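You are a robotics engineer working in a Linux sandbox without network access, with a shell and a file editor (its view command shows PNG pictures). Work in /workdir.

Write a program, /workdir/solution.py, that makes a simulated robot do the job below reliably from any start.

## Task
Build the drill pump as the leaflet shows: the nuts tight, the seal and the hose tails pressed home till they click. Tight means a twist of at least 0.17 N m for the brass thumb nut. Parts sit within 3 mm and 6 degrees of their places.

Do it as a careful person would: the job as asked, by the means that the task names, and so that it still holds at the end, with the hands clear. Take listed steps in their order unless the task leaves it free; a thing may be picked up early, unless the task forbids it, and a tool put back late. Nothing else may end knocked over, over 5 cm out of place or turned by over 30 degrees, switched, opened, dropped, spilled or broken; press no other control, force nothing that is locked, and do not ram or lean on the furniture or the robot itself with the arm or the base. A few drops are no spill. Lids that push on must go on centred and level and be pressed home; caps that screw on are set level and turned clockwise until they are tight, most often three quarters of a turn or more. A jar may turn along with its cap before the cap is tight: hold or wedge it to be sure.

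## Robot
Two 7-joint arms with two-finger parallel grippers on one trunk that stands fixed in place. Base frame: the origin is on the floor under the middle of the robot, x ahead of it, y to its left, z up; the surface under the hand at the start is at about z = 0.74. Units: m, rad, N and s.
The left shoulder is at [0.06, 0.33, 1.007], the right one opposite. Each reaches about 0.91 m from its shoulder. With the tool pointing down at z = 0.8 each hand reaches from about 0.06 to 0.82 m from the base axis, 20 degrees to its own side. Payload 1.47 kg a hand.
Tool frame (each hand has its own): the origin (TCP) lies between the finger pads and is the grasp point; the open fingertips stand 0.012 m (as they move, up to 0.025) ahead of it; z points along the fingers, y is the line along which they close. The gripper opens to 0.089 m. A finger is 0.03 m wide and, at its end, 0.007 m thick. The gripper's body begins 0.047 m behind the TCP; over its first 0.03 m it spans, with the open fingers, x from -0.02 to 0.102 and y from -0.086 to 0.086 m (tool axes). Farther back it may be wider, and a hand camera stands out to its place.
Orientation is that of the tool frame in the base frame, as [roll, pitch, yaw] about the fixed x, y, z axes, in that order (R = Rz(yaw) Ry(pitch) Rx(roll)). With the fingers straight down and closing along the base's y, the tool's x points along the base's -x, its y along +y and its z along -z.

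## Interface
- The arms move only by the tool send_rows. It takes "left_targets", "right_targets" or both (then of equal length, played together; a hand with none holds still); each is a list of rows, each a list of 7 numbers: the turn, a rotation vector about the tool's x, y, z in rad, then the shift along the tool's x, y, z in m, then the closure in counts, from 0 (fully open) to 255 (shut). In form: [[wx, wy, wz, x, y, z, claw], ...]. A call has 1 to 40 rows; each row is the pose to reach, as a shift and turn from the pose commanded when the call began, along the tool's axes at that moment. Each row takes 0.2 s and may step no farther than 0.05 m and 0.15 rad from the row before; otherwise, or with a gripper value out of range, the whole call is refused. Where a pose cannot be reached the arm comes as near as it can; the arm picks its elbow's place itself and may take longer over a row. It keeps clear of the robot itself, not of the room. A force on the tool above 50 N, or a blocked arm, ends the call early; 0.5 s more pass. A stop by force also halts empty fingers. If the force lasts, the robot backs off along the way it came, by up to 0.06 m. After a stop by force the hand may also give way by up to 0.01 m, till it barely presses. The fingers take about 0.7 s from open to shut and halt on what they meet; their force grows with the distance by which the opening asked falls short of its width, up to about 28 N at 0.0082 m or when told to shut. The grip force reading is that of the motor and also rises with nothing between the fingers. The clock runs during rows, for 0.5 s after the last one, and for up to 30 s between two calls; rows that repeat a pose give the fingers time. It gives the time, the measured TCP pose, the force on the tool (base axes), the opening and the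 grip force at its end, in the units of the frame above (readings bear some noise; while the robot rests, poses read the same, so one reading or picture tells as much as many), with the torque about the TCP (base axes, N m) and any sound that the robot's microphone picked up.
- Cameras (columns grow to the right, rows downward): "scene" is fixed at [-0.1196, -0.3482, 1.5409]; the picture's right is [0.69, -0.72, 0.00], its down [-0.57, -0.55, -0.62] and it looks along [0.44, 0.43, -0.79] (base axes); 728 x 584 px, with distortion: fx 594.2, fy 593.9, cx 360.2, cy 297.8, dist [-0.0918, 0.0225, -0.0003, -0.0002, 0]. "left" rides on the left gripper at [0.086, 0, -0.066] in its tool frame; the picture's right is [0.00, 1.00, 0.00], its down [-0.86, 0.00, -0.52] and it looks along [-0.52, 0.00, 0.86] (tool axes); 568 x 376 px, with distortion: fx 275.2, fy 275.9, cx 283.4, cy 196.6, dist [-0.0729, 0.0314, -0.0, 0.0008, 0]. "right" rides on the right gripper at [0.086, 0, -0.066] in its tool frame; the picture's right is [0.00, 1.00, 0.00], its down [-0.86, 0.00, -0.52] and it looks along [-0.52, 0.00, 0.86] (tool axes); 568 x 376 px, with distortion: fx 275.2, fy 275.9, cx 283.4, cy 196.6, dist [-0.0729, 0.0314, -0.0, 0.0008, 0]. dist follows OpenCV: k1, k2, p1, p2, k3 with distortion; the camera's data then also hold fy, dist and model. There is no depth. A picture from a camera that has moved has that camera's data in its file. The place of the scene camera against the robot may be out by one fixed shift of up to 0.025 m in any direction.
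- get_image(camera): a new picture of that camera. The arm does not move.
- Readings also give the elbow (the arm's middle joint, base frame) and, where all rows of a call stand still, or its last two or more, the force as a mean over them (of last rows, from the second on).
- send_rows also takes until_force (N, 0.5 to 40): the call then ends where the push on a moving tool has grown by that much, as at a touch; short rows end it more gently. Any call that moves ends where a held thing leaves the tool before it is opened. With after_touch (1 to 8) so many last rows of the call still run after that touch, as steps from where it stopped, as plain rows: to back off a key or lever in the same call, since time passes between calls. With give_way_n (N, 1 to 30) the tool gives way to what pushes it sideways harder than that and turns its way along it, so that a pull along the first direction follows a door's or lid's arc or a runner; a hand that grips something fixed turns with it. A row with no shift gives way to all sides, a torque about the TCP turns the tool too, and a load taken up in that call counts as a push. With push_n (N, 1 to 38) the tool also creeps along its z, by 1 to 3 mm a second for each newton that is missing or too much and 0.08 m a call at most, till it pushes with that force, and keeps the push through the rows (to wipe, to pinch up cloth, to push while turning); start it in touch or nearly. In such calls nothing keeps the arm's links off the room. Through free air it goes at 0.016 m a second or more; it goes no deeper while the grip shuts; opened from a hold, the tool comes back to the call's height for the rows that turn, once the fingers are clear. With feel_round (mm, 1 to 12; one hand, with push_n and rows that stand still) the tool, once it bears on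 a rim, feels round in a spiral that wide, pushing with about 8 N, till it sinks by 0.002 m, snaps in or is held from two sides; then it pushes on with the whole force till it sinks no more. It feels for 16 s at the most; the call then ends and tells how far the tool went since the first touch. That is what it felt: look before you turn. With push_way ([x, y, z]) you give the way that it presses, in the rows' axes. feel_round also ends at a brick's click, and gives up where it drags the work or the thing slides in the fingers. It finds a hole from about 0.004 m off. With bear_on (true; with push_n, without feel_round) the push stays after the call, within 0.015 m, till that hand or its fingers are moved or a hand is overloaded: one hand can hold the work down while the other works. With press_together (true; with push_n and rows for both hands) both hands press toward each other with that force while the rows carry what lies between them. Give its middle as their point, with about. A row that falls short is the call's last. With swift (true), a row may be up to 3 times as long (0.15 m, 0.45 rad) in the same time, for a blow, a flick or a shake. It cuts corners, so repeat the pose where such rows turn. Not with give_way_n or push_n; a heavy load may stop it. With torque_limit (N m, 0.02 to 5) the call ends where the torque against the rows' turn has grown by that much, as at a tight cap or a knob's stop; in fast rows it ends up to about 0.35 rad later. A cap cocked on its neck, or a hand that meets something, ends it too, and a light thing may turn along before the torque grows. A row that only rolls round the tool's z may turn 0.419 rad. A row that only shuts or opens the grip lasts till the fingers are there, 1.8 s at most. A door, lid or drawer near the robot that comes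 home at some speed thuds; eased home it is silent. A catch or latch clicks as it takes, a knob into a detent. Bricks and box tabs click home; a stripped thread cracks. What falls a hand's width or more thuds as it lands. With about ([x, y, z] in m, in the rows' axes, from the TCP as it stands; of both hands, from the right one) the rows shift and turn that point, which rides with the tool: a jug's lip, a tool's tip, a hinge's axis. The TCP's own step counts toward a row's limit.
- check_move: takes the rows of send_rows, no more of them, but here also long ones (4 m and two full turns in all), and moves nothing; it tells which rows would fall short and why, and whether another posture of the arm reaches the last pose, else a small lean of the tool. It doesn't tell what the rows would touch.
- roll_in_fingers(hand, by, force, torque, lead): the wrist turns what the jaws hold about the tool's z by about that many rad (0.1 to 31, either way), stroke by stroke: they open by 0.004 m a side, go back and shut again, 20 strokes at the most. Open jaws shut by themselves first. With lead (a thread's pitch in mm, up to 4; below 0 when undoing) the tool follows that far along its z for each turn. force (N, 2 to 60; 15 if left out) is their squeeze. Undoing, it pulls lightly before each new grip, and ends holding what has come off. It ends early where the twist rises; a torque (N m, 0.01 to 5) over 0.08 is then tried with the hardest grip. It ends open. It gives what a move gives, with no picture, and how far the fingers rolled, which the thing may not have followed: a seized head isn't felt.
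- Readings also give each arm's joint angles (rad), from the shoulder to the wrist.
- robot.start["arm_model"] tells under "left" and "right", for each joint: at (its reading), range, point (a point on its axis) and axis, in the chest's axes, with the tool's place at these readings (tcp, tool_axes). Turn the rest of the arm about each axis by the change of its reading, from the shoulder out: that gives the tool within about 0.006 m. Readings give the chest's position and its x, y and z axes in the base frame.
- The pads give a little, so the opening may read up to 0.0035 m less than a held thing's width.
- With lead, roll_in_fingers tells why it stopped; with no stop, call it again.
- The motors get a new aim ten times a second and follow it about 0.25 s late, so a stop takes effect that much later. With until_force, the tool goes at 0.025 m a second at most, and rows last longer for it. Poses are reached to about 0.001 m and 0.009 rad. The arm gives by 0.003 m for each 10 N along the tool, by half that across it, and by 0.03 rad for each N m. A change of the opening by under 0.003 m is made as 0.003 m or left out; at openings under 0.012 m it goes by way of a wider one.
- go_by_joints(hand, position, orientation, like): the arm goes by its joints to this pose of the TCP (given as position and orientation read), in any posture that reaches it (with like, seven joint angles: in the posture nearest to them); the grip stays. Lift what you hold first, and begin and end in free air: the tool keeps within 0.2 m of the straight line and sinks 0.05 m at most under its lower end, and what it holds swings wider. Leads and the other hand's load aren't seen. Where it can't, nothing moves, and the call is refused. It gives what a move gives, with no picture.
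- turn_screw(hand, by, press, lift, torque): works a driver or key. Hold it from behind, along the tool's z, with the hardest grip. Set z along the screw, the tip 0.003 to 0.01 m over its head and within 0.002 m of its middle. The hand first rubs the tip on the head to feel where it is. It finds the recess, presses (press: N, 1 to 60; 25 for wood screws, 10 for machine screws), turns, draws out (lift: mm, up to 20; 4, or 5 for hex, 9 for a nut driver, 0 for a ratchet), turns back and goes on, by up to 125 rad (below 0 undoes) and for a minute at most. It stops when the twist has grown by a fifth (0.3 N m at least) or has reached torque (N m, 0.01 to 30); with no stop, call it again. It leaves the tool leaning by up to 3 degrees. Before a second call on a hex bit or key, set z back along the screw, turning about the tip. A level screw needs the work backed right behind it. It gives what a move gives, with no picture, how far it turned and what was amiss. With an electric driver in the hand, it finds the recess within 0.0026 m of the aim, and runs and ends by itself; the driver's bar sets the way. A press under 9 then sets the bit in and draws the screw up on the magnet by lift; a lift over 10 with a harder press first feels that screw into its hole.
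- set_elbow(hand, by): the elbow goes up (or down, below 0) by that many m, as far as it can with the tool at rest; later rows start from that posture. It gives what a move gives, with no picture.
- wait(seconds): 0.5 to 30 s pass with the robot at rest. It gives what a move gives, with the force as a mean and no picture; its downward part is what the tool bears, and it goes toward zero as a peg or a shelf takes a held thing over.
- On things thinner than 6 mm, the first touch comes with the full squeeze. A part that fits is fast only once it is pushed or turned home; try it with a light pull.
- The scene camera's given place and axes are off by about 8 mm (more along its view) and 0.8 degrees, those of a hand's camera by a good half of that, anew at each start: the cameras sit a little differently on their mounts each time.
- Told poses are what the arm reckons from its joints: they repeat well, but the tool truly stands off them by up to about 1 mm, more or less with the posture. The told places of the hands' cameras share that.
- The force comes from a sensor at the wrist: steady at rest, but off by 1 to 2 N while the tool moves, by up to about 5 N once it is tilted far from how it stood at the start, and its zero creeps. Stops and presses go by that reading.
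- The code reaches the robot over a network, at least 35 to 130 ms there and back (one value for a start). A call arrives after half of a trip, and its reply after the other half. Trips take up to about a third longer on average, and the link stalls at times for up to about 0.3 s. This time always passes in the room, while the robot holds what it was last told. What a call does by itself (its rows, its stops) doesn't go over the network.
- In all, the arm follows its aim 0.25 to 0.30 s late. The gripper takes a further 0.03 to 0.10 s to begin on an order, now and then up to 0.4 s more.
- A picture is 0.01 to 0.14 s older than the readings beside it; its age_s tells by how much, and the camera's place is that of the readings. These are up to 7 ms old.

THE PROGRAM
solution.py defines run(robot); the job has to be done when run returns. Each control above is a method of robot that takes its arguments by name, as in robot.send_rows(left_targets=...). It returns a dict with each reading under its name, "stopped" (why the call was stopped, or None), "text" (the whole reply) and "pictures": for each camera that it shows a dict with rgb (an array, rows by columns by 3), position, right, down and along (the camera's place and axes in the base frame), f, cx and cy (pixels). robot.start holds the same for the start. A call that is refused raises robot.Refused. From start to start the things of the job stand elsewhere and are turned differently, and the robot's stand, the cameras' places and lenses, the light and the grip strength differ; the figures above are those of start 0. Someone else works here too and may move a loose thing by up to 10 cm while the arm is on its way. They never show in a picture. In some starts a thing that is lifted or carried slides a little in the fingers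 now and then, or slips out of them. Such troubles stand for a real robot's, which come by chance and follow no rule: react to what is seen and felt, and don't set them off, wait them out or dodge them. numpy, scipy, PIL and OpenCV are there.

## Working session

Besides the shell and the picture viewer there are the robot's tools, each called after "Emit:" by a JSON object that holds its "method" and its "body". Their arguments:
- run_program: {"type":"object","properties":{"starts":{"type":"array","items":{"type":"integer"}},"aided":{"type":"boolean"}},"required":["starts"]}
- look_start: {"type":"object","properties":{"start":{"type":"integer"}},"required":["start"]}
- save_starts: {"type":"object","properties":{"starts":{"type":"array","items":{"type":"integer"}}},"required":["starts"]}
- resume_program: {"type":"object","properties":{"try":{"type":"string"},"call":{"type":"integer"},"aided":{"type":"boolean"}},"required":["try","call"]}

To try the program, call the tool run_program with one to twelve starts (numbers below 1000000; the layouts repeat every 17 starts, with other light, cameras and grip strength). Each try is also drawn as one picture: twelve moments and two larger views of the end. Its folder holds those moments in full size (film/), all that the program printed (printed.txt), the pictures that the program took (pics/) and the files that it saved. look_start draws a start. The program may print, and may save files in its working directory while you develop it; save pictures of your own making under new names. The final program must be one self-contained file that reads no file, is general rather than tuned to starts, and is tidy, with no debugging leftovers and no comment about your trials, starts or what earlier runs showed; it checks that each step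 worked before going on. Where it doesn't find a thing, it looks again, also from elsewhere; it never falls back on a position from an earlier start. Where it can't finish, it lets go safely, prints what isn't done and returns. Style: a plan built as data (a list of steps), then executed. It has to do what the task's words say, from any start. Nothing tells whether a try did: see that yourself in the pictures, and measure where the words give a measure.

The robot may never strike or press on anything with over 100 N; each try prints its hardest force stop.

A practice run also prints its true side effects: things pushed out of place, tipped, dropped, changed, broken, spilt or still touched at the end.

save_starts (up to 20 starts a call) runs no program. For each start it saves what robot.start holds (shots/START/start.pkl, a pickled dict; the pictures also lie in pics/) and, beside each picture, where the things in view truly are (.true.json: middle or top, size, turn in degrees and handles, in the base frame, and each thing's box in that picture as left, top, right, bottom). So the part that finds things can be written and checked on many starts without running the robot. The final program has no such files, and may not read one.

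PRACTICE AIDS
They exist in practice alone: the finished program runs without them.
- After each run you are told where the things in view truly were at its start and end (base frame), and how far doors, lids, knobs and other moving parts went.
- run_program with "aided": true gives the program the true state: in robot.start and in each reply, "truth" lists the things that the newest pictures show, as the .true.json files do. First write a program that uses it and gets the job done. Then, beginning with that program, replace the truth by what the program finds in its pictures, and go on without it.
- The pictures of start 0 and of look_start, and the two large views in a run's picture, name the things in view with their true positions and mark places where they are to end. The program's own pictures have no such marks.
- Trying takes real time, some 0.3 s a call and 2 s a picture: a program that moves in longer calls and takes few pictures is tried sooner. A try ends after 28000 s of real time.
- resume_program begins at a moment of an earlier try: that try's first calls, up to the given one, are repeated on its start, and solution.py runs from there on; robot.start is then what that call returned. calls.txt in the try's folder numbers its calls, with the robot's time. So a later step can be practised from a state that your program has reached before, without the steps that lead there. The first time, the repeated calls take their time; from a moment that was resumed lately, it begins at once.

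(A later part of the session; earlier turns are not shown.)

```bash
cd /workdir; cat src/50_scene.py
```

```text
# ---------------------------------------------------------------- the scene

SURE, PLAUSIBLE = 0.55, 0.35        # merits of a fit


class Relief:
    """The height of whatever stands on the table, seen from straight above."""

    CORNER, SIZE = np.array([-200, -900]), np.array([1300, 1800])

    def __init__(self, things, table):
        self.hulls = sorted((placed(thing.pose, hull) for thing in things for hull in thing.shape.hulls),
                            key=lambda hull: hull[:, 2].max())
        self.table, self.maps = table, {}

    def heights(self, points, margin):
        """The greatest height within the margin of each point."""
        if margin not in self.maps:
            self.maps[margin] = np.full(self.SIZE[::-1], self.table, np.float32)
            for hull in self.hulls:
                outline = cv2.convexHull(np.rint(hull[:, :2] - self.CORNER).astype(np.int32))
                cv2.fillConvexPoly(self.maps[margin], outline, hull[:, 2].max())
                cv2.polylines(self.maps[margin], [outline], True, hull[:, 2].max(), max(1, 2 * margin))
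        cells = np.clip(points[..., :2] - self.CORNER + 0.5, 0, self.SIZE - 1).astype(int)
        return self.maps[margin][cells[..., 1], cells[..., 0]]

    def lack(self, poses, points, margin):
        """How far each pose has to rise for its points to be over everything within the margin."""
        points = placed(poses, points)
        return (self.heights(points, margin) - points[..., 2]).max(-1)


def upright(thing, pose):
    """The pose without its tilt; the thing's middle stays."""
    return about(Thing(thing.shape, pose).middle, frame(rotation_by(swing(pose[:3, 2], Z)))) @ pose


def volume(middle, x_span, y_span, heights, step):
    """A grid of points about a middle: heights, rows, columns."""
    axes = heights, np.arange(-y_span, y_span + 1, step), np.arange(-x_span, x_span + 1, step)
    return middle + np.stack(np.meshgrid(*axes, indexing="ij")[::-1], -1)


class Scene:
    """Where the board, the pump body and the parts are thought to be."""

    def __init__(self, arms):
        self.arms = arms
        self.shoulders = [Thing(SHOULDER, shift(*arm.chain.shoulder)) for arm in arms]
        self.board = self.body = self.surroundings = None
        self.loose, self.fitted = [], []
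        self.rotor_turn = 0.0           # degrees, in the body

    @property
    def level(self):
        return self.board.pose[2, 3]

    def things(self, but=None):
        things = [self.board, self.body, self.surroundings] + self.loose + self.fitted
        return [thing for thing in things if thing is not but]

    def relief(self, but=None):
        return Relief(self.things(but) + self.shoulders, self.level + TABLE)

    def showing(self, views, thing, others=None):
        """The nearest few views that have a thing in sight."""
        points = placed(thing.pose, thing.shape.corners[::5])
        views = [view for view in views if view.shows(points, others or self.things(but=thing)).mean() > 0.3]
        return sorted(views, key=lambda view: norm(view.pose[:3, 3] - thing.middle))[:4]

    def find_body(self, views, level):
        """Searches the table for the pump body; gives its pose or None."""
        grid = volume((500, 0, level), 300, 350, [20], 5)
        for x, y, _ in islice(likely_places(BODY_KIND, views, [], grid), 8):
            poses = [shift(x, y, level) @ pose for pose in BODY_KIND.lies]
            pose, merit = search(BODY_KIND, views[:3], self.fitted, poses, lattice(36, 3), slack(10, 10, 1, 10))
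            if merit > 0.45:
                return upright(Thing(BODY, pose), shift(z=level - pose[2, 3]) @ pose)
        return None

    def set_up(self, body_pose):
        """Starts from the body and the board that it stands on."""
        self.body, self.board = Part(BODY_KIND, body_pose), Thing(BOARD, body_pose @ shift(-35))
        self.surroundings = Thing(SURROUNDINGS, self.board.pose)

    def calibrate(self, views):
        """Fits the body, the board and the cameras' mounts together; tells whether that worked."""
        pair = [self.body, self.board]
        fit(pair, views, pair, (24, 20, 16, 12, 10, 8, 6, 4, 3, 2, 1.5, 1.5), slack(20, 5, 1, 5), cameras=self.arms)
        if min(agreement(thing, views, pair) for thing in pair) < 0.45:
            return False
        level = (self.body.pose[2, 3] + self.board.pose[2, 3]) / 2
        for thing in pair:
            thing.pose = upright(thing, shift(z=level - thing.pose[2, 3]) @ thing.pose)
        self.surroundings.pose = self.board.pose
        points = placed(self.board.pose, volume(0, 150, 270, [0], 15).reshape(-1, 3))
        for arm in self.arms:
            colours = [view.at(view.image, view.pixels(points[view.shows(points, pair)]))
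                       for view in views if view.arm is arm]
            arm.white_balance = BOARD_COLOUR / np.median(np.vstack(colours), 0)
        return True

    def fit_board(self, view):
        fit([self.board], [view], self.things(), (4, 3, 2, 1.5), slack(1, 0.01, 0.01, 0.1))

    def move_body(self, pose):
        change = pose @ inv(self.body.pose)
        for part in [self.body] + self.fitted:
            part.pose = change @ part.pose

    def slot_of(self, part, pose):
        """The slot of the rack in which a vane of this pose stands, or None."""
        return next((slot for slot in self.board.pose @ RACK if part.kind is VANE_KIND
                     and norm(slot[:3, 3] - pose[:3, 3]) < 5 and angle_between(pose[:3, 2], Z) < 12), None)

    def supports(self):
        return Relief([self.board, self.body] + self.fitted, self.level + TABLE)

    def settled(self, part):
        """The part's pose without the slight tilt or the slight gap to its support that a fit leaves."""
        kind, pose = part.kind, part.pose
        if kind is VANE_KIND and pose[2, 2] < -0.5:
            pose = pose @ kind.alikes[-1]
        for axis in pose[:3, :3].T if kind is VANE_KIND else [pose[:3, 2]]:
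            if abs(axis[2]) > 0.985:
                pose = about(part.middle, frame(rotation_by(swing(axis, np.sign(axis[2]) * Z)))) @ pose
        slot = self.slot_of(part, pose)
        if slot is not None:
            return kind.nearest_alike(slot, pose)
        floors = np.r_[self.level + np.array([TABLE, 0, RAILS]), self.supports().heights(part.middle, 0)]
        gap = min(floors - placed(pose, part.shape.corners)[:, 2].min(), key=abs)
        return shift(z=gap * (abs(gap) < 4)) @ pose

    def confirm(self, part, views, held=(), least=PLAUSIBLE):
        """Fits a part anew near its pose; tells whether it is still there."""
        start = self.settled(part)
        tilt = 0.1 if abs(start[2, :3]).max() > 0.9999 else 3
        pose, part.merit = start, 0.0
        for span, spins in ((2, range(-1, 2)), (8, range(-9, 10, 3))):
            poses = [about(part.middle, turn(Z, spin)) @ start for spin in spins]
            if part.merit < 0.62:
                found = search(part.kind, views, self.things(but=part) + list(held), poses, lattice(span, 1),
                               slack(3, 0.5, tilt, 3))
                pose, part.merit = max((pose, part.merit), found, key=lambda result: result[1])
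        if part.merit < least:
            return False
        if part is self.body:
            self.move_body(pose)
        else:
            part.pose = self.settled(Part(part.kind, pose))
        return True

    def fit_rotor(self, views, held=()):
        """Measures how far the rotor has turned in the body."""
        rotor, seat = self.fitted[0], self.body.pose @ ROTOR_SEAT
        poses = [seat @ turn(Z, self.rotor_turn + spin) for spin in range(-42, 43, 3)]
        pose, _ = search(ROTOR_KIND, views, self.things(but=rotor) + list(held), poses, lattice(1, 1),
                         slack(1, 0.1, 0.1, 3))
        self.rotor_turn = np.degrees(rotation_vector(inv(seat) @ pose)[2])
        rotor.pose = seat @ turn(Z, self.rotor_turn)

    def fitted_at(self, kind, seat):
        return next((part for part in self.fitted
                     if part.kind is kind and norm(part.pose[:2, 3] - seat[:2, 3]) < 8), None)

    def check_seat(self, kind, seat, views):
        """Notes whether the pictures show a part down in its seat, and gives it if so."""
        self.fitted = [part for part in self.fitted if part is not self.fitted_at(kind, seat)]
        part = Part(kind, seat)
        if kind is VANE_KIND:       # down in its slot it has a grey top, and does not hide the rotor behind it
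            top, behind = (placed(seat, stretch(*ends)[:, :3]) for ends in (((-6, 0, 24), (7, 0, 24)),
                                                                            ((-12.3, -3, 24), (-12.3, 3, 24))))
            votes = [view.share(grey, top) > 0.5 and view.share(grey, behind) < 0.5 for view in views
                     if view.shows(np.vstack([top, behind]), self.things()).all()]
            is_seated = sum(votes) > len(votes) / 2
        else:
            heights = np.arange(-THREAD - 1 if kind is NUT_KIND else -2, kind.entry + 8)
            pose, merit = search(kind, self.showing(views, part) or views[:1], self.things(), [seat],
                                 lattice(0, 1, heights), slack(0.4, 2, 2, 1))
            height = pose[2, 3] - seat[2, 3]
            is_seated = merit > 0.25 and height < 2.8 and angle_between(pose[:3, 2], Z) < 5
            part.pose = shift(z=height if height < -1.5 and kind is NUT_KIND else 0) @ seat
        if is_seated:
            self.loose = [other for other in self.loose if self.is_new(other, [part])]
            self.fitted.append(part)
        return part if is_seated else None

    def missing(self, kind):
        return kind.count - sum(part.kind is kind for part in self.loose + self.fitted)

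    @staticmethod
    def is_new(part, known):
        return all(norm(part.middle - other.middle) > 10 for other in known)

    def is_covered(self, part):
        """Whether a part would lie under a loose one, as a shadow does."""
        core = placed(part.pose, part.shape.core)
        return any(other.hides(part.middle + 500 * Z, core, 1).mean() > 0.2 for other in self.loose)

    def locate(self, kind, spot, views, others, span):
        """The best fit of a part about a spot, however it lies and on whatever."""
        supports = self.supports()
        heights = supports.heights(spot + lattice(span + 8, 4), 0)
        floors = np.arange(min(heights.min(), self.level), heights.max() + 2, 4)
        part = Part(kind, shift(*spot[:2], np.median(heights)))
        views = self.showing(views, part, others)
        if views:
            poses = [shift(*spot[:2], floors.mean()) @ pose for pose in kind.lies]
            part.pose, part.merit = search(kind, views, others, poses, lattice(span, 2, floors - floors.mean()),
                                           slack(10, 5, 15, 15))
        if kind.folds != ROUND and part.merit > 0.2:
            poses = [part.pose @ turn(Z, spin) for spin in range(0, 360 // kind.folds, 5)]
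            part.pose, part.merit = search(kind, views, others, poses, lattice(2, 1), slack(5, 5, 10, 5))
        part.pose = self.settled(part)
        return part

    def look_closely(self, part, view):
        """Fits a loose part to a picture from near by; tells whether it is there, or close to there."""
        is_there = self.confirm(part, [view], least=0.15 if part.kind is VANE_KIND else PLAUSIBLE)
        if part.merit < SURE and self.slot_of(part, part.pose) is None:
            other = self.locate(part.kind, part.middle, [view], self.things(but=part), 24)
            known = set(self.loose + self.fitted) - {part}
            if other.merit > max(PLAUSIBLE, part.merit + 0.05) and self.is_new(other, known):
                part.pose, part.merit = part.kind.nearest_alike(other.pose, part.pose), other.merit
                return True
        return is_there

    def find(self, kind, views, tries):
        """Searches the views for the parts of a kind that are not accounted for."""
        missing = self.missing(kind)
        alike = [part for part in self.loose + self.fitted if part.kind.colour is kind.colour]
        grid = placed(self.board.pose, volume((40, 0, 0), 240, 330, [-5, 8, 30, 55], 3))
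        found = []
        for spot in islice(likely_places(kind, views, alike, grid), tries if missing else 0):
            part = self.locate(kind, spot, views, self.things(), max(12, 0.65 * kind.shape.radius))
            if part.merit > PLAUSIBLE and self.is_new(part, found + alike) and not self.is_covered(part):
                found.append(part)
            if sum(part.merit > SURE for part in found) >= missing:
                break
        self.loose += sorted(found, key=lambda part: -part.merit)[:missing]

    def find_in_rack(self, vane, views):
        """Looks for a vane in a slot of the rack, upright or cocked."""
        near = self.showing(views, vane)
        if near and self.missing(VANE_KIND) and self.is_new(vane, self.loose):
            poses = [vane.pose @ about(VANE.middle, turn(Y, tilt)) for tilt in range(-90, 90, 12)]
            self.confirm(vane, near)
            if vane.merit < SURE:
                pose, merit = search(VANE_KIND, near, self.things(), poses, lattice(6, 1.5, range(0, 9, 2)),
                                     slack(3, 3, 8, 2))
                if merit > max(SURE - 0.1, vane.merit + 0.05):
                    vane.pose, vane.merit = pose, merit
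            if vane.merit > PLAUSIBLE:
                self.loose.append(vane)

    def find_pump(self, views):
        """Brings the body's pose up to date, and sets new views right by it and the board."""
        near = self.showing(views, self.body)
        if near and not self.confirm(self.body, near):
            pose = self.find_body(near, self.level)
            if pose is not None:
                self.move_body(pose)
        for view in views:
            fit([self.body, self.board], [view], self.things(), (5, 4, 3, 2, 1.5), slack(*[1e-4] * 4),
                cameras=[view], camera_doubt=slack(0.7, 0.7, 0.1, 0.1))

    def take_stock(self, views, tries):
        """Brings the loose parts up to date."""
        for part in list(self.loose):
            near = self.showing(views, part)
            if near and not (part.merit > SURE and self.confirm(part, near)):
                self.loose.remove(part)
        for slot in self.board.pose @ RACK:
            self.find_in_rack(Part(VANE_KIND, slot), views)
        for kind in KINDS:
            self.find(kind, views, tries)
```

```bash
cd /workdir; cat src/60_planner.py
```

```text
# ---------------------------------------------------------------- planning motions

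Move = namedtuple("Move", "cost part arm hold grip goal is_final")      # grip: the tool in the part's frame
Push = namedtuple("Push", "cost arm first last")
cost_of = attrgetter("cost")

HEADROOM, CRUISE = 15.0, 75.0       # under the hand and its load on the way: over any thing, over the table


def arm_strain(arm, poses, relief, in_passing=False):
    """How awkward each tool pose is for an arm (infinite where it cannot be had), and its postures."""
    angles, room = arm.chain.solve(poses)
    wrist = arm.chain.forward(angles)[1][:, 5:]
    room = np.minimum(room, angles[:, 3] - 0.6)         # a straight elbow or wrist is a limit too
    if not in_passing:
        room = np.minimum(room, np.minimum(angles[:, 5], 1.8 - abs(angles[:, 4])))
    apart = norm(abs(wrist[..., :2]) - abs(arm.chain.shoulder[:2]), axis=-1).min(1)      # from either shoulder
    possible = (room > 0.03) & (apart > 165) if in_passing else (room > 0.25) & (apart > 185)
    possible &= relief.heights(wrist[:, 0], 65) < wrist[:, 0, 2] - 65
    return np.where(possible, 0.4 / np.maximum(room, 0.1) + ramp(apart, 240, 185), np.inf), angles


def hand_strain(poses, relief, narrow, wide):
    """How tight a spot each tool pose is for the hand (infinite where it cannot come down to it)."""
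    ends, rest = gripper_points(narrow, wide)
    strain = np.zeros(len(poses))
    for points, margin, under, price in ((ends, 0, 1.2, np.inf), (rest, 8, 5, np.inf), (ends, 1, 1.2, 6.0),
                                         (ends, 3, 1.2, 1.5), (ends, 6, 2.5, 0.5), (rest, 18, 12, 1.0)):
        free = np.isfinite(strain)
        strain[free] += np.where(relief.lack(poses[free], points, margin) > -under, price, 0)
    return strain


def way_across(arm, relief, start, goal, points):
    """Rows that rise, cross over everything and end clear above the goal; None where there are none."""
    way, tip = goal[:3, 3] - start[:3, 3], swing(start[:3, 2], goal[:3, 2])
    twist = rotation_vector(inv(frame(rotation_by(tip)) @ start) @ goal)[2]
    for spin in (twist, twist - 2 * np.pi * np.sign(twist)):
        count = 3 + 3 * int(max(norm(way) / arm.ROW_SHIFT, np.hypot(norm(tip), spin) / arm.ROW_TURN))
        poses = np.array([frame(rotation_by(share * tip) @ start[:3, :3] @ rotation_by(share * spin * Z),
                                start[:3, 3] + share * way) for share in np.linspace(0, 1, count + 1)])
        clear = poses[:, 2, 3] + relief.lack(poses, points, 10) + HEADROOM
        end = shift(z=max(0, clear[-1] - goal[2, 3])) @ goal
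        if norm(way[:2]) > 20:
            clear = np.maximum(clear, poses[:, 2, 3] - placed(poses, points)[..., 2].min(1) + relief.table + CRUISE)
        clear = ndimage.maximum_filter1d(np.maximum(clear, poses[:, 2, 3]), 13)
        poses[:, 2, 3] = np.minimum(np.maximum.accumulate(clear), np.maximum.accumulate(clear[::-1])[::-1])
        strain, angles = arm_strain(arm, poses, relief, in_passing=True)
        if np.isfinite(strain).all() and abs(np.diff(angles, axis=0)).max() < 0.5:
            return arm.rows(start, poses[0], *poses[::3], poses[-1], end)
    return None


class Planner:
    """Chooses the arm and the grip for a part among everything else."""

    def __init__(self, scene, part, arm_at_work, shunned):
        self.scene, self.part, self.arm_at_work, self.shunned = scene, part, arm_at_work, shunned
        self.relief = scene.relief(but=part)

    def strains(self, poses, narrow, wide):
        """For each arm, the strain of each tool pose of an array."""
        flat = poses.reshape(-1, 4, 4)
        tilt, roll = angle_between(flat[:, :3, 2], -Z), np.degrees(np.arcsin(abs(flat[:, 2, 1]).clip(0, 1)))
        common = np.where((tilt < 68) & (roll < 22), (tilt / 45) ** 2 + (roll / 10) ** 2, np.inf)
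        fair = np.isfinite(common)
        common[fair] += hand_strain(flat[fair], self.relief, narrow, wide)
        fair = np.isfinite(common)
        strains = {arm: common + 0.4 * (arm is not self.arm_at_work) for arm in self.scene.arms}
        if fair.any():
            target = flat[fair, :3, 3].mean(0)
            eyes = placed(flat[fair], CAMERA[None])[:, 0] + 35 * Z
            hidden = self.scene.surroundings.hides(target - 15 * Z, eyes, 5)
            for arm, strain in strains.items():
                strain[fair] += arm_strain(arm, flat[fair], self.relief)[0] + 2 * hidden
        for arm, pose, price in self.shunned:
            if arm in strains:
                alike = (norm(flat[:, :2, 3] - pose[:2, 3], axis=1) < 30) & (
                    norm(flat[:, :3, :3] - pose[:3, :3], axis=(1, 2)) < 0.55)
                strains[arm] += price * alike
        return {arm: strain.reshape(poses.shape[:-2]) for arm, strain in strains.items()}

    def grip_strains(self, pose):
        """The part's pose with its y level, if it is round, and the strains of all grips on it there."""
        if self.part.kind.folds == ROUND and abs(pose[2, 2]) < 0.99:
            pose = pose @ turn(Z, np.degrees(np.arctan2(pose[2, 1], pose[2, 0])))
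        return pose, {hold: self.strains(pose @ grips, round(hold.width), round(hold.opening))
                      for hold, (grips, _) in self.part.kind.grips.items()}

    def cheapest(self, start, goal, is_final=False):
        """The best move between two results of grip_strains."""
        (start, picks), (goal, drops) = start, goal
        moves = []
        for (hold, (grips, costs)), arm in product(self.part.kind.grips.items(), self.scene.arms):
            pick, drop = picks[hold][arm], drops[hold][arm]
            totals = costs + pick.min(1) + drop.min(1)
            way = totals.argmin()
            grip = inv(self.part.pose) @ start @ grips[way, pick[way].argmin()]
            end = goal @ grips[way, drop[way].argmin()] @ inv(grip)
            moves.append(Move(totals[way], self.part, arm, hold, grip, end, is_final))
        return min(moves, key=cost_of)

    def free_spots(self):
        """The few least crowded places on the board, near the body first."""
        spots = placed(self.scene.board.pose, volume(0, 130, 255, [0], 15).reshape(-1, 3))
        costs = norm(spots - self.scene.body.pose[:3, 3], axis=1) / 200
        for margin, price in ((-10, 10), (0, 10), (10, 10), (25, 1), (45, 1)):
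            costs += price * (self.relief.heights(spots, int(self.part.shape.radius) + margin) > self.scene.level + 2)
        found = []
        while not found or len(found) < 3 and costs.min() < 10:
            found.append(spots[costs.argmin()])
            costs[norm(spots - found[-1], axis=1) < 120] = np.inf
        return found

    def rests(self):
        """Poses in which the part can be laid down on the way."""
        return [shift(*spot) @ shift(z=1) @ pose for spot in self.free_spots() for pose in self.part.kind.rests]

    def move_into(self, seat):
        end = self.grip_strains(seat @ shift(z=self.part.kind.release))
        return self.cheapest(self.grip_strains(self.part.pose), end, is_final=True)

    def move_towards(self, seat):
        """The move to a place from which, gripped anew, the part gets to the seat in one or two more."""
        start = self.grip_strains(self.part.pose)
        end = self.grip_strains(seat @ shift(z=self.part.kind.release))
        rests = [self.grip_strains(pose) for pose in self.rests()]
        lasts = [self.cheapest(rest, end).cost for rest in rests]
        moves = []
        for rest, last in zip(rests, lasts):
            onward = min(last, *(self.cheapest(rest, other).cost + more + 2 for other, more in zip(rests, lasts)))
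            for gap in (0, 10):         # where a finger is in the way, the part sinks the last bit by itself
                move = self.cheapest(start, self.grip_strains(shift(z=gap) @ rest[0]) if gap else rest)
                moves.append(move._replace(cost=move.cost + onward + gap))
        return min(moves, key=cost_of)

    def push(self):
        """The push with shut fingers that leaves the most ways to grip the part."""
        part, points = self.part, skin(self.part.shape.solids, 4)
        outline = placed(part.pose, points)
        pushes = [Push(np.inf, None, None, None)]
        for bearing in range(0, 360, 20):
            way = np.r_[polar(1.0, bearing), 0]
            slid = np.array([shift(*length * way) @ part.pose for length in (10, 20, 30)])
            before, after = abs(placed(inv(self.scene.board.pose), part.middle + [0 * way, 30 * way])[:, :2])
            if self.relief.lack(slid, points, 0).max() > 2 or (after > np.maximum(before + 6, (150, 275))).any():
                continue
            behind = part.middle + way * ((outline - part.middle) @ way).min() - 19 * way
            behind[2] = outline[:, 2].min() + 2.5 + fingertips(0)
            poses = np.array([[shift(*behind + length * way) @ pointing(bearing + yaw) for length in (0, 14, 28, 42)]
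                              for yaw in (0, 90, 180, 270)])
            grips = sum(np.isfinite(strain).sum() for strains in self.grip_strains(slid[-1])[1].values()
                        for strain in strains.values())
            for arm, strains in self.strains(poses, 0, 0).items():
                pushes += [Push(strain.max() - 2 * np.log(grips + 0.01), arm, way[0], way[-1])
                           for strain, way in zip(strains, poses)]
        return min(pushes, key=cost_of)

    def way_down(self, move):
        """The move of a part that is already held to a free place."""
        goals = np.vstack([rest @ self.part.kind.alikes for rest in self.rests()])
        strains = self.strains(goals @ move.grip, round(move.hold.width), round(move.hold.opening))[move.arm]
        return move._replace(cost=strains.min(), goal=goals[strains.argmin()], is_final=False)

    def stance(self, height, narrow, wide):
        """The arm, and its upright tool pose in the part's frame, with the fingertips at a height on the part."""
        poses = np.array([shift(z=height + fingertips(narrow)) @ pointing(yaw) for yaw in range(0, 360, 15)])
        arm, strain = min(self.strains(self.part.pose @ poses, narrow, wide).items(), key=lambda item: item[1].min())
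        if not np.isfinite(strain.min()):
            raise Trouble(f"the {self.part.kind.name} cannot be reached from above")
        return arm, poses[strain.argmin()]


def next_move(planners, seat):
    """The best move of one of some like parts towards a seat."""
    move = min((planner.move_into(seat) for planner in planners), key=cost_of)
    if move.cost > (10 if move.part.kind.folds == ROUND else 20):
        move = min(move, *(planner.move_towards(seat) for planner in planners), key=cost_of)
    return move
```

```bash
cd /workdir; cat src/70_job.py; cat dev/log.py; cat dev/ed.py
```

```text
# ---------------------------------------------------------------- the job

Step = namedtuple("Step", "words action kind seat", defaults=[None] * 2)        # seat: in the body's frame

BOARD_LEVEL, HIGH = 752.0, 1020.0
HOVER = 55.0                        # over a grip, for a picture
TIGHT = 0.25                        # N m

# Views, as the spot looked at (y towards the arm's own side), the distance, and the tool's yaw and lean.
OVERVIEWS = [(460, 0, 430, 180, -31), (400, 120, 400, 180, -20), (400, -120, 400, 180, -20)]
SURVEY = [(0, 0, 280, 180, 0), (-35, 120, 310, 270, -8), (-35, 140, 300, 90, -31), (0, 0, 280, 90, 0),
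          (-35, 60, 300, 15, -5)]


def viewing(target, distance, yaw, lean):
    """The tool pose from which the hand's camera looks at a target."""
    pose = pointing(yaw, lean)
    return shift(*target - pose[:3, :3] @ (CAMERA + distance * SIGHT)) @ pose


def heading(pose):
    """The yaw of a tool pose."""
    return np.degrees(np.arctan2(-pose[0, 1], pose[1, 1]))


class Job:
    """The two arms at work, one at a time; the other waits at its side."""

    def __init__(self, robot):
        self.arms = [Arm(robot, hand) for hand in ("left", "right")]
        self.scene = Scene(self.arms)
        self.arm = self.arms[1]
        self.move = None                # the move of the part in the fingers
        self.shunned = []               # arms and tool poses that did not work, with the price of another try

    # ------------------------------------------------------------ getting about

    def points(self):
        """Points of the hand and its load, in the tool's frame."""
        width = round(self.arm.width)
        load = [placed(inv(self.move.grip), skin(self.move.part.shape.solids, 8))] if self.move else []
        return np.vstack([*gripper_points(width, width), *load])

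    def shun(self, pose, price=4):
        self.shunned.append((self.arm, pose, price))

    def way(self, start, goal, height):
        """Rows to a height over a goal, from where the arm has to be able to go on down to it."""
        rows = way_across(self.arm, self.scene.relief(), start, shift(z=height) @ goal, self.points())
        if rows is None or not self.arm.reaches([start, *rows, goal]):
            self.shun(goal, 12)
            self.shun(start, 6)
            raise NoWay(f"the {self.arm.hand} arm has no way to its goal")
        return rows

    def swing(self, pose):
        """Goes by the joints to a pose high up, if need be upright first."""
        self.arm.rise(BOARD_LEVEL + 165)
        try:
            self.arm.swing_to(pose)
        except Trouble:
            self.arm.swing_to(shift(*pose[:3, 3]) @ pointing(heading(pose)))
            self.arm.go(pose)

    def over_board(self, yaw):
        return shift(*self.scene.board.pose[:2, 3] + (0, 60 * self.arm.side), HIGH) @ pointing(yaw)

    def park(self, step=None):
        if self.scene.board and self.arm.pose[2, 3] < BOARD_LEVEL + 165:
            self.arm.travel(self.way(self.arm.pose, self.over_board(heading(self.arm.pose)), 0))
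        self.swing(shift(120, 760 * self.arm.side, HIGH) @ pointing(-90 * self.arm.side))

    def take_over(self, arm):
        if arm is not self.arm:
            self.park()
            self.arm = arm

    def approach(self, arm, pose, opening):
        """Brings a hand over a pose, its fingers set to an opening."""
        is_parked = arm is not self.arm
        self.take_over(arm)
        if is_parked:
            self.swing(self.over_board(heading(pose)))
        arm.set_opening(opening)
        arm.travel(self.way(arm.pose, pose, HOVER))

    # ------------------------------------------------------------ looking

    def views_about(self, arm, spot, wanted):
        """Pictures with the fingers wide open; a view that the arm cannot get to is left out."""
        self.take_over(arm)
        arm.rise(BOARD_LEVEL + 165)
        arm.set_opening(WIDEST)
        views = []
        for x, y, distance, yaw, lean in wanted:
            with suppress(Trouble):
                self.swing(viewing(np.add(spot, (x, y * arm.side, 0)), distance, yaw * arm.side, lean))
                views.append(arm.look())
        return views

    def survey(self, spot):
        arms = sorted(self.arms, key=lambda arm: arm is not self.arm)
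        return [view for arm in arms for view in self.views_about(arm, spot, SURVEY)]

    def get_bearings(self, step):
        scene = self.scene
        for overview in OVERVIEWS:
            views = self.views_about(self.arms[0], (0, 0, BOARD_LEVEL), [overview])
            pose = scene.find_body(views, BOARD_LEVEL) if views else None
            if pose is not None:
                scene.set_up(pose)
                views += self.survey(pose[:3, 3])
                if scene.calibrate(views):
                    scene.find_pump(views)
                    scene.take_stock(views, 12)
                    return
        scene.board = None
        raise Trouble("the pump body is not in sight")

    def look_again(self, step, attempt):
        """Surveys the board anew, each time from somewhat elsewhere."""
        scene = self.scene
        views = self.survey(scene.board.pose[:3, 3] + (35, 0, 0) + (*polar(min(70, 35 * attempt), 135 * attempt), 0))
        scene.find_pump(views)
        if step.kind is VANE_KIND:
            scene.fit_rotor(scene.showing(views, scene.body))
        if step.kind:
            scene.check_seat(step.kind, self.seat_of(step), views)
        scene.take_stock(views, 12 + 6 * attempt)

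    def seat_of(self, step):
        return self.scene.body.pose @ turn(Z, self.scene.rotor_turn * (step.kind is VANE_KIND)) @ step.seat

    def find_seat(self, step, view, held):
        """Fits the pump to a picture from near by; gives the step's seat."""
        if not self.scene.confirm(self.scene.body, [view], held):
            raise Trouble("the pump body is not where it was")
        if step.kind is VANE_KIND:
            self.scene.fit_rotor([view], held)
        return self.seat_of(step)

    def check_grip(self, view):
        """Notes if the held part has clearly slid down or turned between the pads."""
        part, tool = self.move.part, self.arm.pose
        slide = unit((Z - tool[2, :3]) * (1, 0, 1))
        axes = tool[:3, :3] @ np.transpose([np.cross(Y, slide), Y, slide])
        pads = (0, 0, fingertips(self.arm.width) - 6)

        def best(pitches):
            poses = [tool @ about(pads, turn(Y, pitch)) @ inv(self.move.grip) for pitch in pitches]
            return search(part.kind, [view], [], poses, np.outer(range(-8, 13), axes[:, 2]),
                          slack(0.2, 0.5, 0.3, 0.3), axes)

        slid, turned = best([0]), best(range(-24, 25, 4))
        pose, part.merit = turned if turned[1] > slid[1] + 0.12 else slid
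        part.pose = tool @ inv(self.move.grip)
        if part.merit > 0.3 and part.kind is not VANE_KIND and norm(pose[:3, 3] - part.pose[:3, 3]) > 1.5:
            self.move, part.pose = self.move._replace(grip=inv(pose) @ tool), pose

    def check_hold(self):
        if abs(self.arm.width - self.move.hold.width) > 2.5:
            raise Trouble(f"the {self.move.part.kind.name} has slipped")

    # ------------------------------------------------------------ handling

    def line_up(self, move):
        """Brings the fingers over a part; tells whether the move, seen from there, can go on as planned."""
        part, planned = move.part, move.part.pose @ move.grip
        with suppress(NoWay):
            self.approach(move.arm, planned, move.hold.opening)
            view = self.arm.look()
            self.scene.fit_board(view)
            if not self.scene.look_closely(part, view):
                self.scene.loose.remove(part)
                raise Trouble(f"the {part.kind.name} is not where it was")
            pose = part.pose @ move.grip
            if norm(pose[:3, 3] - planned[:3, 3]) < 8 and norm(rotation_vector(inv(pose) @ planned)) < 0.2:
                self.way(pose, move.goal @ move.grip, 20)
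                return True
        return False

    def pick(self, move):
        """Grips the part under the fingers and lifts it."""
        arm, part, hold, pose = move.arm, move.part, move.hold, move.part.pose @ move.grip
        ends, _ = gripper_points(round(hold.width), round(hold.opening))
        pose = shift(z=np.clip(self.scene.relief(but=part).lack(pose, ends, 0) + 1, 0, 2)) @ pose
        arm.go_over(pose)
        if arm.feel(shift(z=3) @ pose, 5):
            arm.feel(shift(z=-hold.dip) @ pose, 3, stride=1.5)
        if arm.pose[2, 3] - pose[2, 3] > 1.5:
            self.shun(pose)
            raise Trouble(f"the fingers met something beside the {part.kind.name}")
        arm.set_opening(0)
        if abs(arm.width - hold.width) > 2.5:
            self.shun(pose)
            raise Trouble(f"the fingers did not get the {part.kind.name}")
        self.scene.loose.remove(part)
        self.move = move._replace(grip=inv(part.pose) @ arm.pose)
        arm.travel(arm.rows(arm.pose, shift(z=30) @ arm.pose, stride=8))

    def push_free(self, push):
        self.approach(push.arm, push.first, 0)
        self.arm.go_over(push.first)
        if self.arm.feel(push.first, 4):
            self.arm.feel(push.last, 8)
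        self.shun(push.first)

    def carry(self):
        """Takes the held part to a place over its goal."""
        self.arm.travel(self.way(self.arm.pose, self.move.goal @ self.move.grip, 20))
        self.check_hold()

    def let_go(self):
        """Opens the fingers and draws them up; gives the part, at its last known pose."""
        part, arm = self.move.part, self.arm
        part.pose = arm.pose @ inv(self.move.grip)
        arm.set_opening(self.move.hold.opening)
        self.move = None
        arm.rise(arm.pose[2, 3] + HOVER)
        return part

    def lay_down(self):
        self.carry()
        self.check_grip(self.arm.look())
        pose = self.move.goal @ self.move.grip
        self.arm.go_over(pose)
        self.arm.feel(shift(z=-3) @ pose, 3, stride=2.5)
        part = self.let_go()
        part.pose = shift(z=self.scene.relief().lack(part.pose, part.shape.corners, 0).clip(-12, 0)) @ part.pose
        self.scene.loose.append(part)

    def height_over(self, seat):
        self.check_hold()
        return (self.arm.pose @ inv(self.move.grip))[2, 3] - seat[2, 3]

    def insert(self, step):
        """Lowers the held part into its seat, until it can be left to sink."""
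        arm, kind = self.arm, step.kind
        caught = kind.release + 0.4 * (kind.entry - kind.release)
        self.carry()
        hover = arm.pose
        for attempt in range(3):
            view = arm.look()
            self.check_grip(view)
            if attempt and self.move.part.merit < 0.2 and kind is not VANE_KIND:
                break
            seat = kind.nearest_alike(self.find_seat(step, view, [self.move.part]), self.move.goal)
            arm.go_over(seat @ self.move.grip)
            arm.feel(shift(z=kind.release) @ seat @ self.move.grip, 4, stride=2.5)
            if self.height_over(seat) > caught:
                arm.bear_down()
            if self.height_over(seat) > caught:
                arm.bear_down(feel_round=3)
                self.check_grip(arm.look())
            if self.height_over(seat) < caught + 0.5:
                return
            arm.rise(hover[2, 3])
        self.shun(self.move.goal @ self.move.grip)
        raise Trouble(f"the {kind.name} does not go in")

    def straighten_rotor(self):
        """Turns the rotor square to the body, by the vane that is held in its slot."""
        angle, axis = self.scene.rotor_turn, self.scene.body.pose[:3, 3]
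        if abs(angle) > 2.5:
            self.arm.follow([about(axis, turn(Z, -share * angle)) @ self.arm.pose
                             for share in np.linspace(0, 1, 2 + int(abs(angle) / 3))], until_force=8)

    def see_seated(self, step):
        """Takes a picture of the step's seat and gives the part in it."""
        view = self.arm.look()
        held = [Part(step.kind, self.seat_of(step))]
        part = self.scene.check_seat(step.kind, self.find_seat(step, view, held), [view])
        if part is None:
            raise Trouble(f"the {step.kind.name} is not down in its seat")
        return part

    def put_in(self, step):
        """Takes a part to its seat, by way of other places where it has to be gripped anew."""
        scene, kind = self.scene, step.kind
        for _ in range(10):
            if scene.fitted_at(kind, self.seat_of(step)):
                return
            planners = [Planner(scene, part, self.arm, self.shunned) for part in scene.loose if part.kind is kind]
            if not planners:
                raise Trouble(f"no loose {kind.name} is in sight")
            move = next_move(planners, self.seat_of(step))
            if np.isinf(move.cost):
                push = min((planner.push() for planner in planners), key=cost_of)
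                if np.isfinite(push.cost):
                    self.push_free(push)
                raise Trouble(f"the {kind.name} is hemmed in")
            if not self.line_up(move):
                continue
            self.pick(move)
            if move.is_final:
                self.insert(step)
                if kind is VANE_KIND:
                    self.straighten_rotor()
                self.let_go()
                self.see_seated(step)
            else:
                self.lay_down()
        raise Trouble(f"the {kind.name} cannot be brought to its seat")

    def stand_over(self, step, height, narrow, wide):
        """Brings the fingers over the part in the step's seat; gives their pose at a height on it."""
        self.put_in(step)
        part = self.scene.fitted_at(step.kind, self.seat_of(step))
        arm, stance = Planner(self.scene, part, self.arm, self.shunned).stance(height, narrow, wide)
        self.approach(arm, part.pose @ stance, wide)
        pose = self.see_seated(step).pose @ stance
        arm.go_over(pose)
        return pose

    def tighten(self, step):
        pose, arm = self.stand_over(step, 6, 24, 32), self.arm
        if not arm.feel(pose, 5):
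            raise Trouble("the fingers met something beside the nut")
        is_tight = any(arm.roll(TIGHT) for _ in range(5))
        arm.rise(pose[2, 3] + HOVER)
        if not is_tight:
            raise Trouble("the nut does not get tight")
        if self.see_seated(step).pose[2, 3] > self.seat_of(step)[2, 3] - THREAD + 2:
            raise Trouble("the nut is not down on the cover")

    def press(self, step):
        """Presses a part home with the fingertips, until it clicks."""
        opening = 17 if step.kind is SEAL_KIND else 0
        pose, arm = self.stand_over(step, step.kind.shape.corners[:, 2].max(), opening, opening), self.arm
        clicks = arm.clicks
        arm.feel(shift(z=2) @ pose, 5)
        for force in (26, 36):
            if arm.clicks == clicks:
                arm.feel(shift(z=-20) @ pose, force, stride=1)
        arm.rise(pose[2, 3] + HOVER)
        if arm.clicks == clicks:
            raise Trouble(f"the {step.kind.name} does not click")

    # ------------------------------------------------------------ steps

    def free_hand(self):
        """Puts down what is still held, and lifts the open fingers clear."""
        arm = self.arm
        if self.move and arm.width > 2:
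            self.move = Planner(self.scene, self.move.part, arm, []).way_down(self.move)
            with suppress(Trouble):
                self.lay_down()
        if self.move and arm.width > 2:
            arm.feel(shift(z=min(0, self.scene.relief().lack(arm.pose, self.points(), 0))) @ arm.pose, 3)
        if self.move:
            self.let_go()
        elif arm.opening == 0 and arm.width > 2:
            arm.set_opening(arm.width + 8)
        arm.rise(BOARD_LEVEL + 165)

    def do(self, step):
        """Tries a step, with a new look round after each mishap; tells whether it got done."""
        self.shunned = []
        for attempt in range(10):
            try:
                if attempt and self.scene.board:
                    self.look_again(step, attempt - 1)
                step.action(self, step)
                return True
            except Trouble as trouble:
                print(f"{step.words}: {trouble}")
                with suppress(Trouble):
                    self.free_hand()
        return False


def make_plan():
    def put(words, kind, seat):
        return Step(words, Job.put_in, kind, seat)

    plan = [Step("find the pump body and the parts", Job.get_bearings),
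            put("set the rotor into the body", ROTOR_KIND, ROTOR_SEAT)]
    plan += [put(f"slide vane {k + 1} into its slot", VANE_KIND, turn(Z, 90 * k) @ shift(radius, 0, 16))
             for k, radius in enumerate((19.1, 19.8, 19.8, 19.8))]
    plan += [put("lay the gasket on", GASKET_KIND, shift(z=40)), put("set the cover on", COVER_KIND, shift(z=43))]
    for k, stud in enumerate(STUDS):
        nut = put(f"set nut {k + 1} on its stud", NUT_KIND, shift(*stud, 56))
        plan += [nut, nut._replace(words=f"tighten nut {k + 1}", action=Job.tighten)]
    seal = put("set the seal on the shaft", SEAL_KIND, shift(z=59))
    plan += [seal, seal._replace(words="press the seal home", action=Job.press)]
    for k, port in enumerate(PORTS):
        tail = put(f"set hose tail {k + 1} into its port", TAIL_KIND, shift(*port, 30))
        plan += [tail, tail._replace(words=f"press hose tail {k + 1} home", action=Job.press)]
    return plan + [Step("take the hands away", Job.park)]


def run(robot):
    job, plan = Job(robot), make_plan()
    for number, step in enumerate(plan):
        if not job.do(step):
            with suppress(Trouble):
                job.park()
            print("Not done: " + "; ".join(step.words for step in plan[number:]) + ".")
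            return
    print("The pump is built.")


# ---- development logging
import pickle, time as _time
LOG = dict(views=[], truth=[], f=open('log.txt', 'w'), t0=_time.time())
def say(*a):
    print(*a, file=LOG['f'], flush=True)
def r1(x, n=1): return np.round(np.array(x, float), n).tolist()
def pstr(P): return f"{r1(P[:3,3])} tilt{angle_between(P[:3,2],Z):.1f} yaw{np.degrees(np.arctan2(P[1,0],P[0,0])):.1f}"
_call = Arm.call
def call(self, control, **a):
    n = LOG['n'] = LOG.get('n', 0) + 1
    try: _call(self, control, **a)
    except Trouble as x: say('   refused', x); raise
    r = self.reply; opts = ' '.join(f'{k[:5]}{v}' for k, v in a.items() if k in ('until_force', 'feel_round', 'by', 'push_n'))
    extra = [l for l in r['text'].split('\n') if l.split(':')[0].split(' ')[0] not in ('time_s', 'chest') and not l.startswith(('left_', 'right_', 'left joints', 'right joints', 'stops so far', 'strokes'))]
    extra = ['FORCE' if 'changed by as much' in e else e[:110] for e in extra]
    if extra or 'by' in a or VERBOSE:
        say(f"   t{r['time_s']:.0f} {self.hand[0]} {opts} at {r1(self.pose[:3,3])} w{self.width:.1f} F{r[self.hand+'_force']} j3 {r[self.hand+'_joint angles'][2]}", *extra)
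VERBOSE = False
_way = way_across
def way_across(arm, relief, start, goal, points):
    rows = _way(arm, relief, start, goal, points)
    if rows is None: say('   NOWAY', pstr(start), pstr(goal)); pickle.dump((arm.hand, relief, start, goal, points), open('noway.pkl', 'wb')) if 0 else 0
    return rows
def reaches(self, poses, _r=Arm.reaches):
    ok = _r(self, poses)
    if not ok:
        some = [poses[k] for k in np.unique(np.linspace(0, len(poses) - 1, 40).round().astype(int))]
        say('   NOREACH', len(some), pstr(poses[0]), pstr(poses[-1]), self.reply[self.hand + '_joint angles'], self.robot.check_move(**self.targets(some))['text'][:400])
    return ok
Arm.reaches = reaches
Arm.call = call
def look(self):
    r = self.robot.get_image(camera=self.hand); v = View(r['pictures'][self.hand], self)
    LOG['truth'] = r.get('truth') or []; job = LOG['job']; sc = job.scene
    LOG['views'].append(dict(hand=self.hand, picture=r['pictures'][self.hand], pose=self.pose, width=self.width, truth=LOG['truth'], tag=LOG.get('tag'), step=LOG.get('step'),
        mount=self.mount, wb=self.white_balance, body=sc.body and sc.body.pose, board=sc.board and sc.board.pose, loose=[(p.kind.name, p.pose) for p in sc.loose], fitted=[(p.kind.name, p.pose) for p in sc.fitted],
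        held=job.move and (job.move.part.kind.name, job.move.grip)))
    v.number = len(LOG['views']) - 1
    return v
Arm.look = look
def true_of(part):
    T = [t for t in LOG['truth'] if part.kind.name in t['name'] and 'centre' in t]
    if not T: return ''
    t = min(T, key=lambda t: norm(1000 * np.array(t['centre']) - part.middle))
    c = placed(part.pose, part.shape.middle[None])[0]
    return f"err{r1(c - 1000 * np.array(t['centre']))}" + (f" tilt{angle_between(part.pose[:3,2],Z):.0f}/{t.get('tilt')}" if abs(angle_between(part.pose[:3,2],Z) - t.get('tilt', 0)) > 5 else '')
_confirm = Scene.confirm
def confirm(self, part, views, held=(), **k):
    old = part.pose; ok = _confirm(self, part, views, held, **k)
    if len(views) == 1 and part is self.body and (norm(part.pose[:3,3]-old[:3,3]) > 1.5 or not ok): say(f"   v{views[0].number} confirm {part.kind.name} {ok} m{part.merit:.2f} moved{r1(part.pose[:3,3]-old[:3,3])}{r1(np.degrees(rotation_vector(part.pose@inv(old))))} {true_of(part)}")
    return ok
Scene.confirm = confirm
_rotor = Scene.fit_rotor
def fit_rotor(self, views, held=()):
    _rotor(self, views, held); T = {t['name']: t.get('yaw') for t in LOG['truth']}
    say(f"   v{views[0].number} rotor turn {self.rotor_turn:.1f} true {'pump rotor' in T and 'pump body' in T and (T['pump rotor'] - T['pump body'] + 45) % 90 - 45}")
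Scene.fit_rotor = fit_rotor
_seat = Scene.check_seat
def check_seat(self, kind, seat, views):
    p = _seat(self, kind, seat, views)
    if p is None or len(views) > 1 or kind is NUT_KIND: say(f"   v{views[0].number} seat {kind.name} {p and round(float(p.pose[2,3]-seat[2,3]),1)} {true_of(Part(kind, seat))}")
    return p
Scene.check_seat = check_seat
_stock = Scene.take_stock
def take_stock(self, *a):
    _stock(self, *a); say('   stock', pstr(self.body.pose), [(p.kind.name[-5:], round(float(p.merit), 2)) for p in self.loose if p.merit < 0.5], 'missing', [k.name for k in KINDS if self.missing(k)])
Scene.take_stock = take_stock
def wrap(name, before=None, after=None):
    f = getattr(Job, name)
    def g(self, *a):
        LOG['job'] = self; old = LOG.get('tag'); LOG['tag'] = name; b = before and before(self, *a)
        try: r = f(self, *a)
        except Trouble as x:
            if not hasattr(x, 'told'): x.told = 1; say('   TROUBLE in', name, x, f'w{self.arm.width:.1f}')
            raise
        finally: LOG['tag'] = old
        after and after(self, b, *a); return r
    setattr(Job, name, g)
def step_note(self, step):
    LOG['step'] = step.words; say(f"== {step.words} (t{self.arm.reply['time_s']:.0f}, real {_time.time()-LOG['t0']:.0f}, v{len(LOG['views'])})")
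wrap('do', step_note)
wrap('pick'); wrap('line_up', lambda s, m: say(f"  pick {m.part.kind.name} {m.arm.hand} cost{m.cost:.1f} final={m.is_final} part {pstr(m.part.pose)} tooltilt {angle_between((m.part.pose@m.grip)[:3,2],-Z):.0f}>{angle_between((m.goal@m.grip)[:3,2],-Z):.0f}"))
wrap('let_go', lambda s: say(f"   let go at {pstr(s.arm.pose@inv(s.move.grip))} w{s.arm.width:.1f}"))
def grip_note(self, old, view):
    P = inv(self.move.grip); O = inv(old); mid = self.move.part.shape.middle[None]
    say(f"   v{view.number} grip m{self.move.part.merit:.2f} slid{r1((placed(P,mid)-placed(O,mid))[0])}{r1(np.degrees(rotation_vector(P@inv(O))))} {true_of(self.move.part)}")
wrap('check_grip', lambda s, v: s.move.grip, grip_note)
for _n in ('insert', 'lay_down', 'look_again', 'put_in', 'get_bearings', 'stand_over', 'free_hand'): wrap(_n)
_carry = Job.carry
DROPPED = set(); RNG = np.random.default_rng()
def carry(self):
    if any(w.startswith('DROP') and w[4:] in LOG['step'] for w in SKIP) and LOG['step'] not in DROPPED:
        DROPPED.add(LOG['step']); arm = self.arm
        arm.travel(arm.rows(arm.pose, shift(*RNG.normal(0, 6, 2), RNG.uniform(20, 45)) @ arm.pose @ turn(Y, RNG.normal(0, 6))))
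        arm.set_opening(self.move.hold.opening); arm.set_opening(0); say('   DROPPED'); raise Trouble('dropped on purpose')
    _carry(self)
Job.carry = carry
wrap('push_free', lambda s, p: say(f"  PUSH {p.arm.hand} cost{p.cost:.1f} {r1(p.first[:3,3])} to {r1(p.last[:3,3])}"))
_close = Scene.look_closely
def look_closely(self, part, view):
    old = part.pose; ok = _close(self, part, view)
    say(f"   v{view.number} close {part.kind.name} {ok} m{part.merit:.2f} moved{r1(part.pose[:3,3]-old[:3,3])}{r1(np.degrees(rotation_vector(part.pose@inv(old))),0)} {true_of(part)}"); return ok
Scene.look_closely = look_closely
_run = run
def run(robot):
    global make_plan
    plan = make_plan(); make_plan = lambda: [s for s in plan if not any(w in s.words for w in SKIP)]
    try: _run(robot)
    finally: pickle.dump(LOG['views'], open('views.pkl', 'wb')); print('real', round(_time.time() - LOG['t0']))
import sys
def sub(path, old, new, n=1):
    s=open('/workdir/src/'+path).read()
    assert s.count(old)>=1, (path, old)
    assert n!=1 or s.count(old)==1, (path, old, s.count(old))
    open('/workdir/src/'+path,'w').write(s.replace(old,new))

def cut(path,a,b,new):
    s=open('/workdir/src/'+path).read(); i=s.index(a); j=s.index(b,i) if b else len(s)
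    open('/workdir/src/'+path,'w').write(s[:i]+new+s[j:])
```

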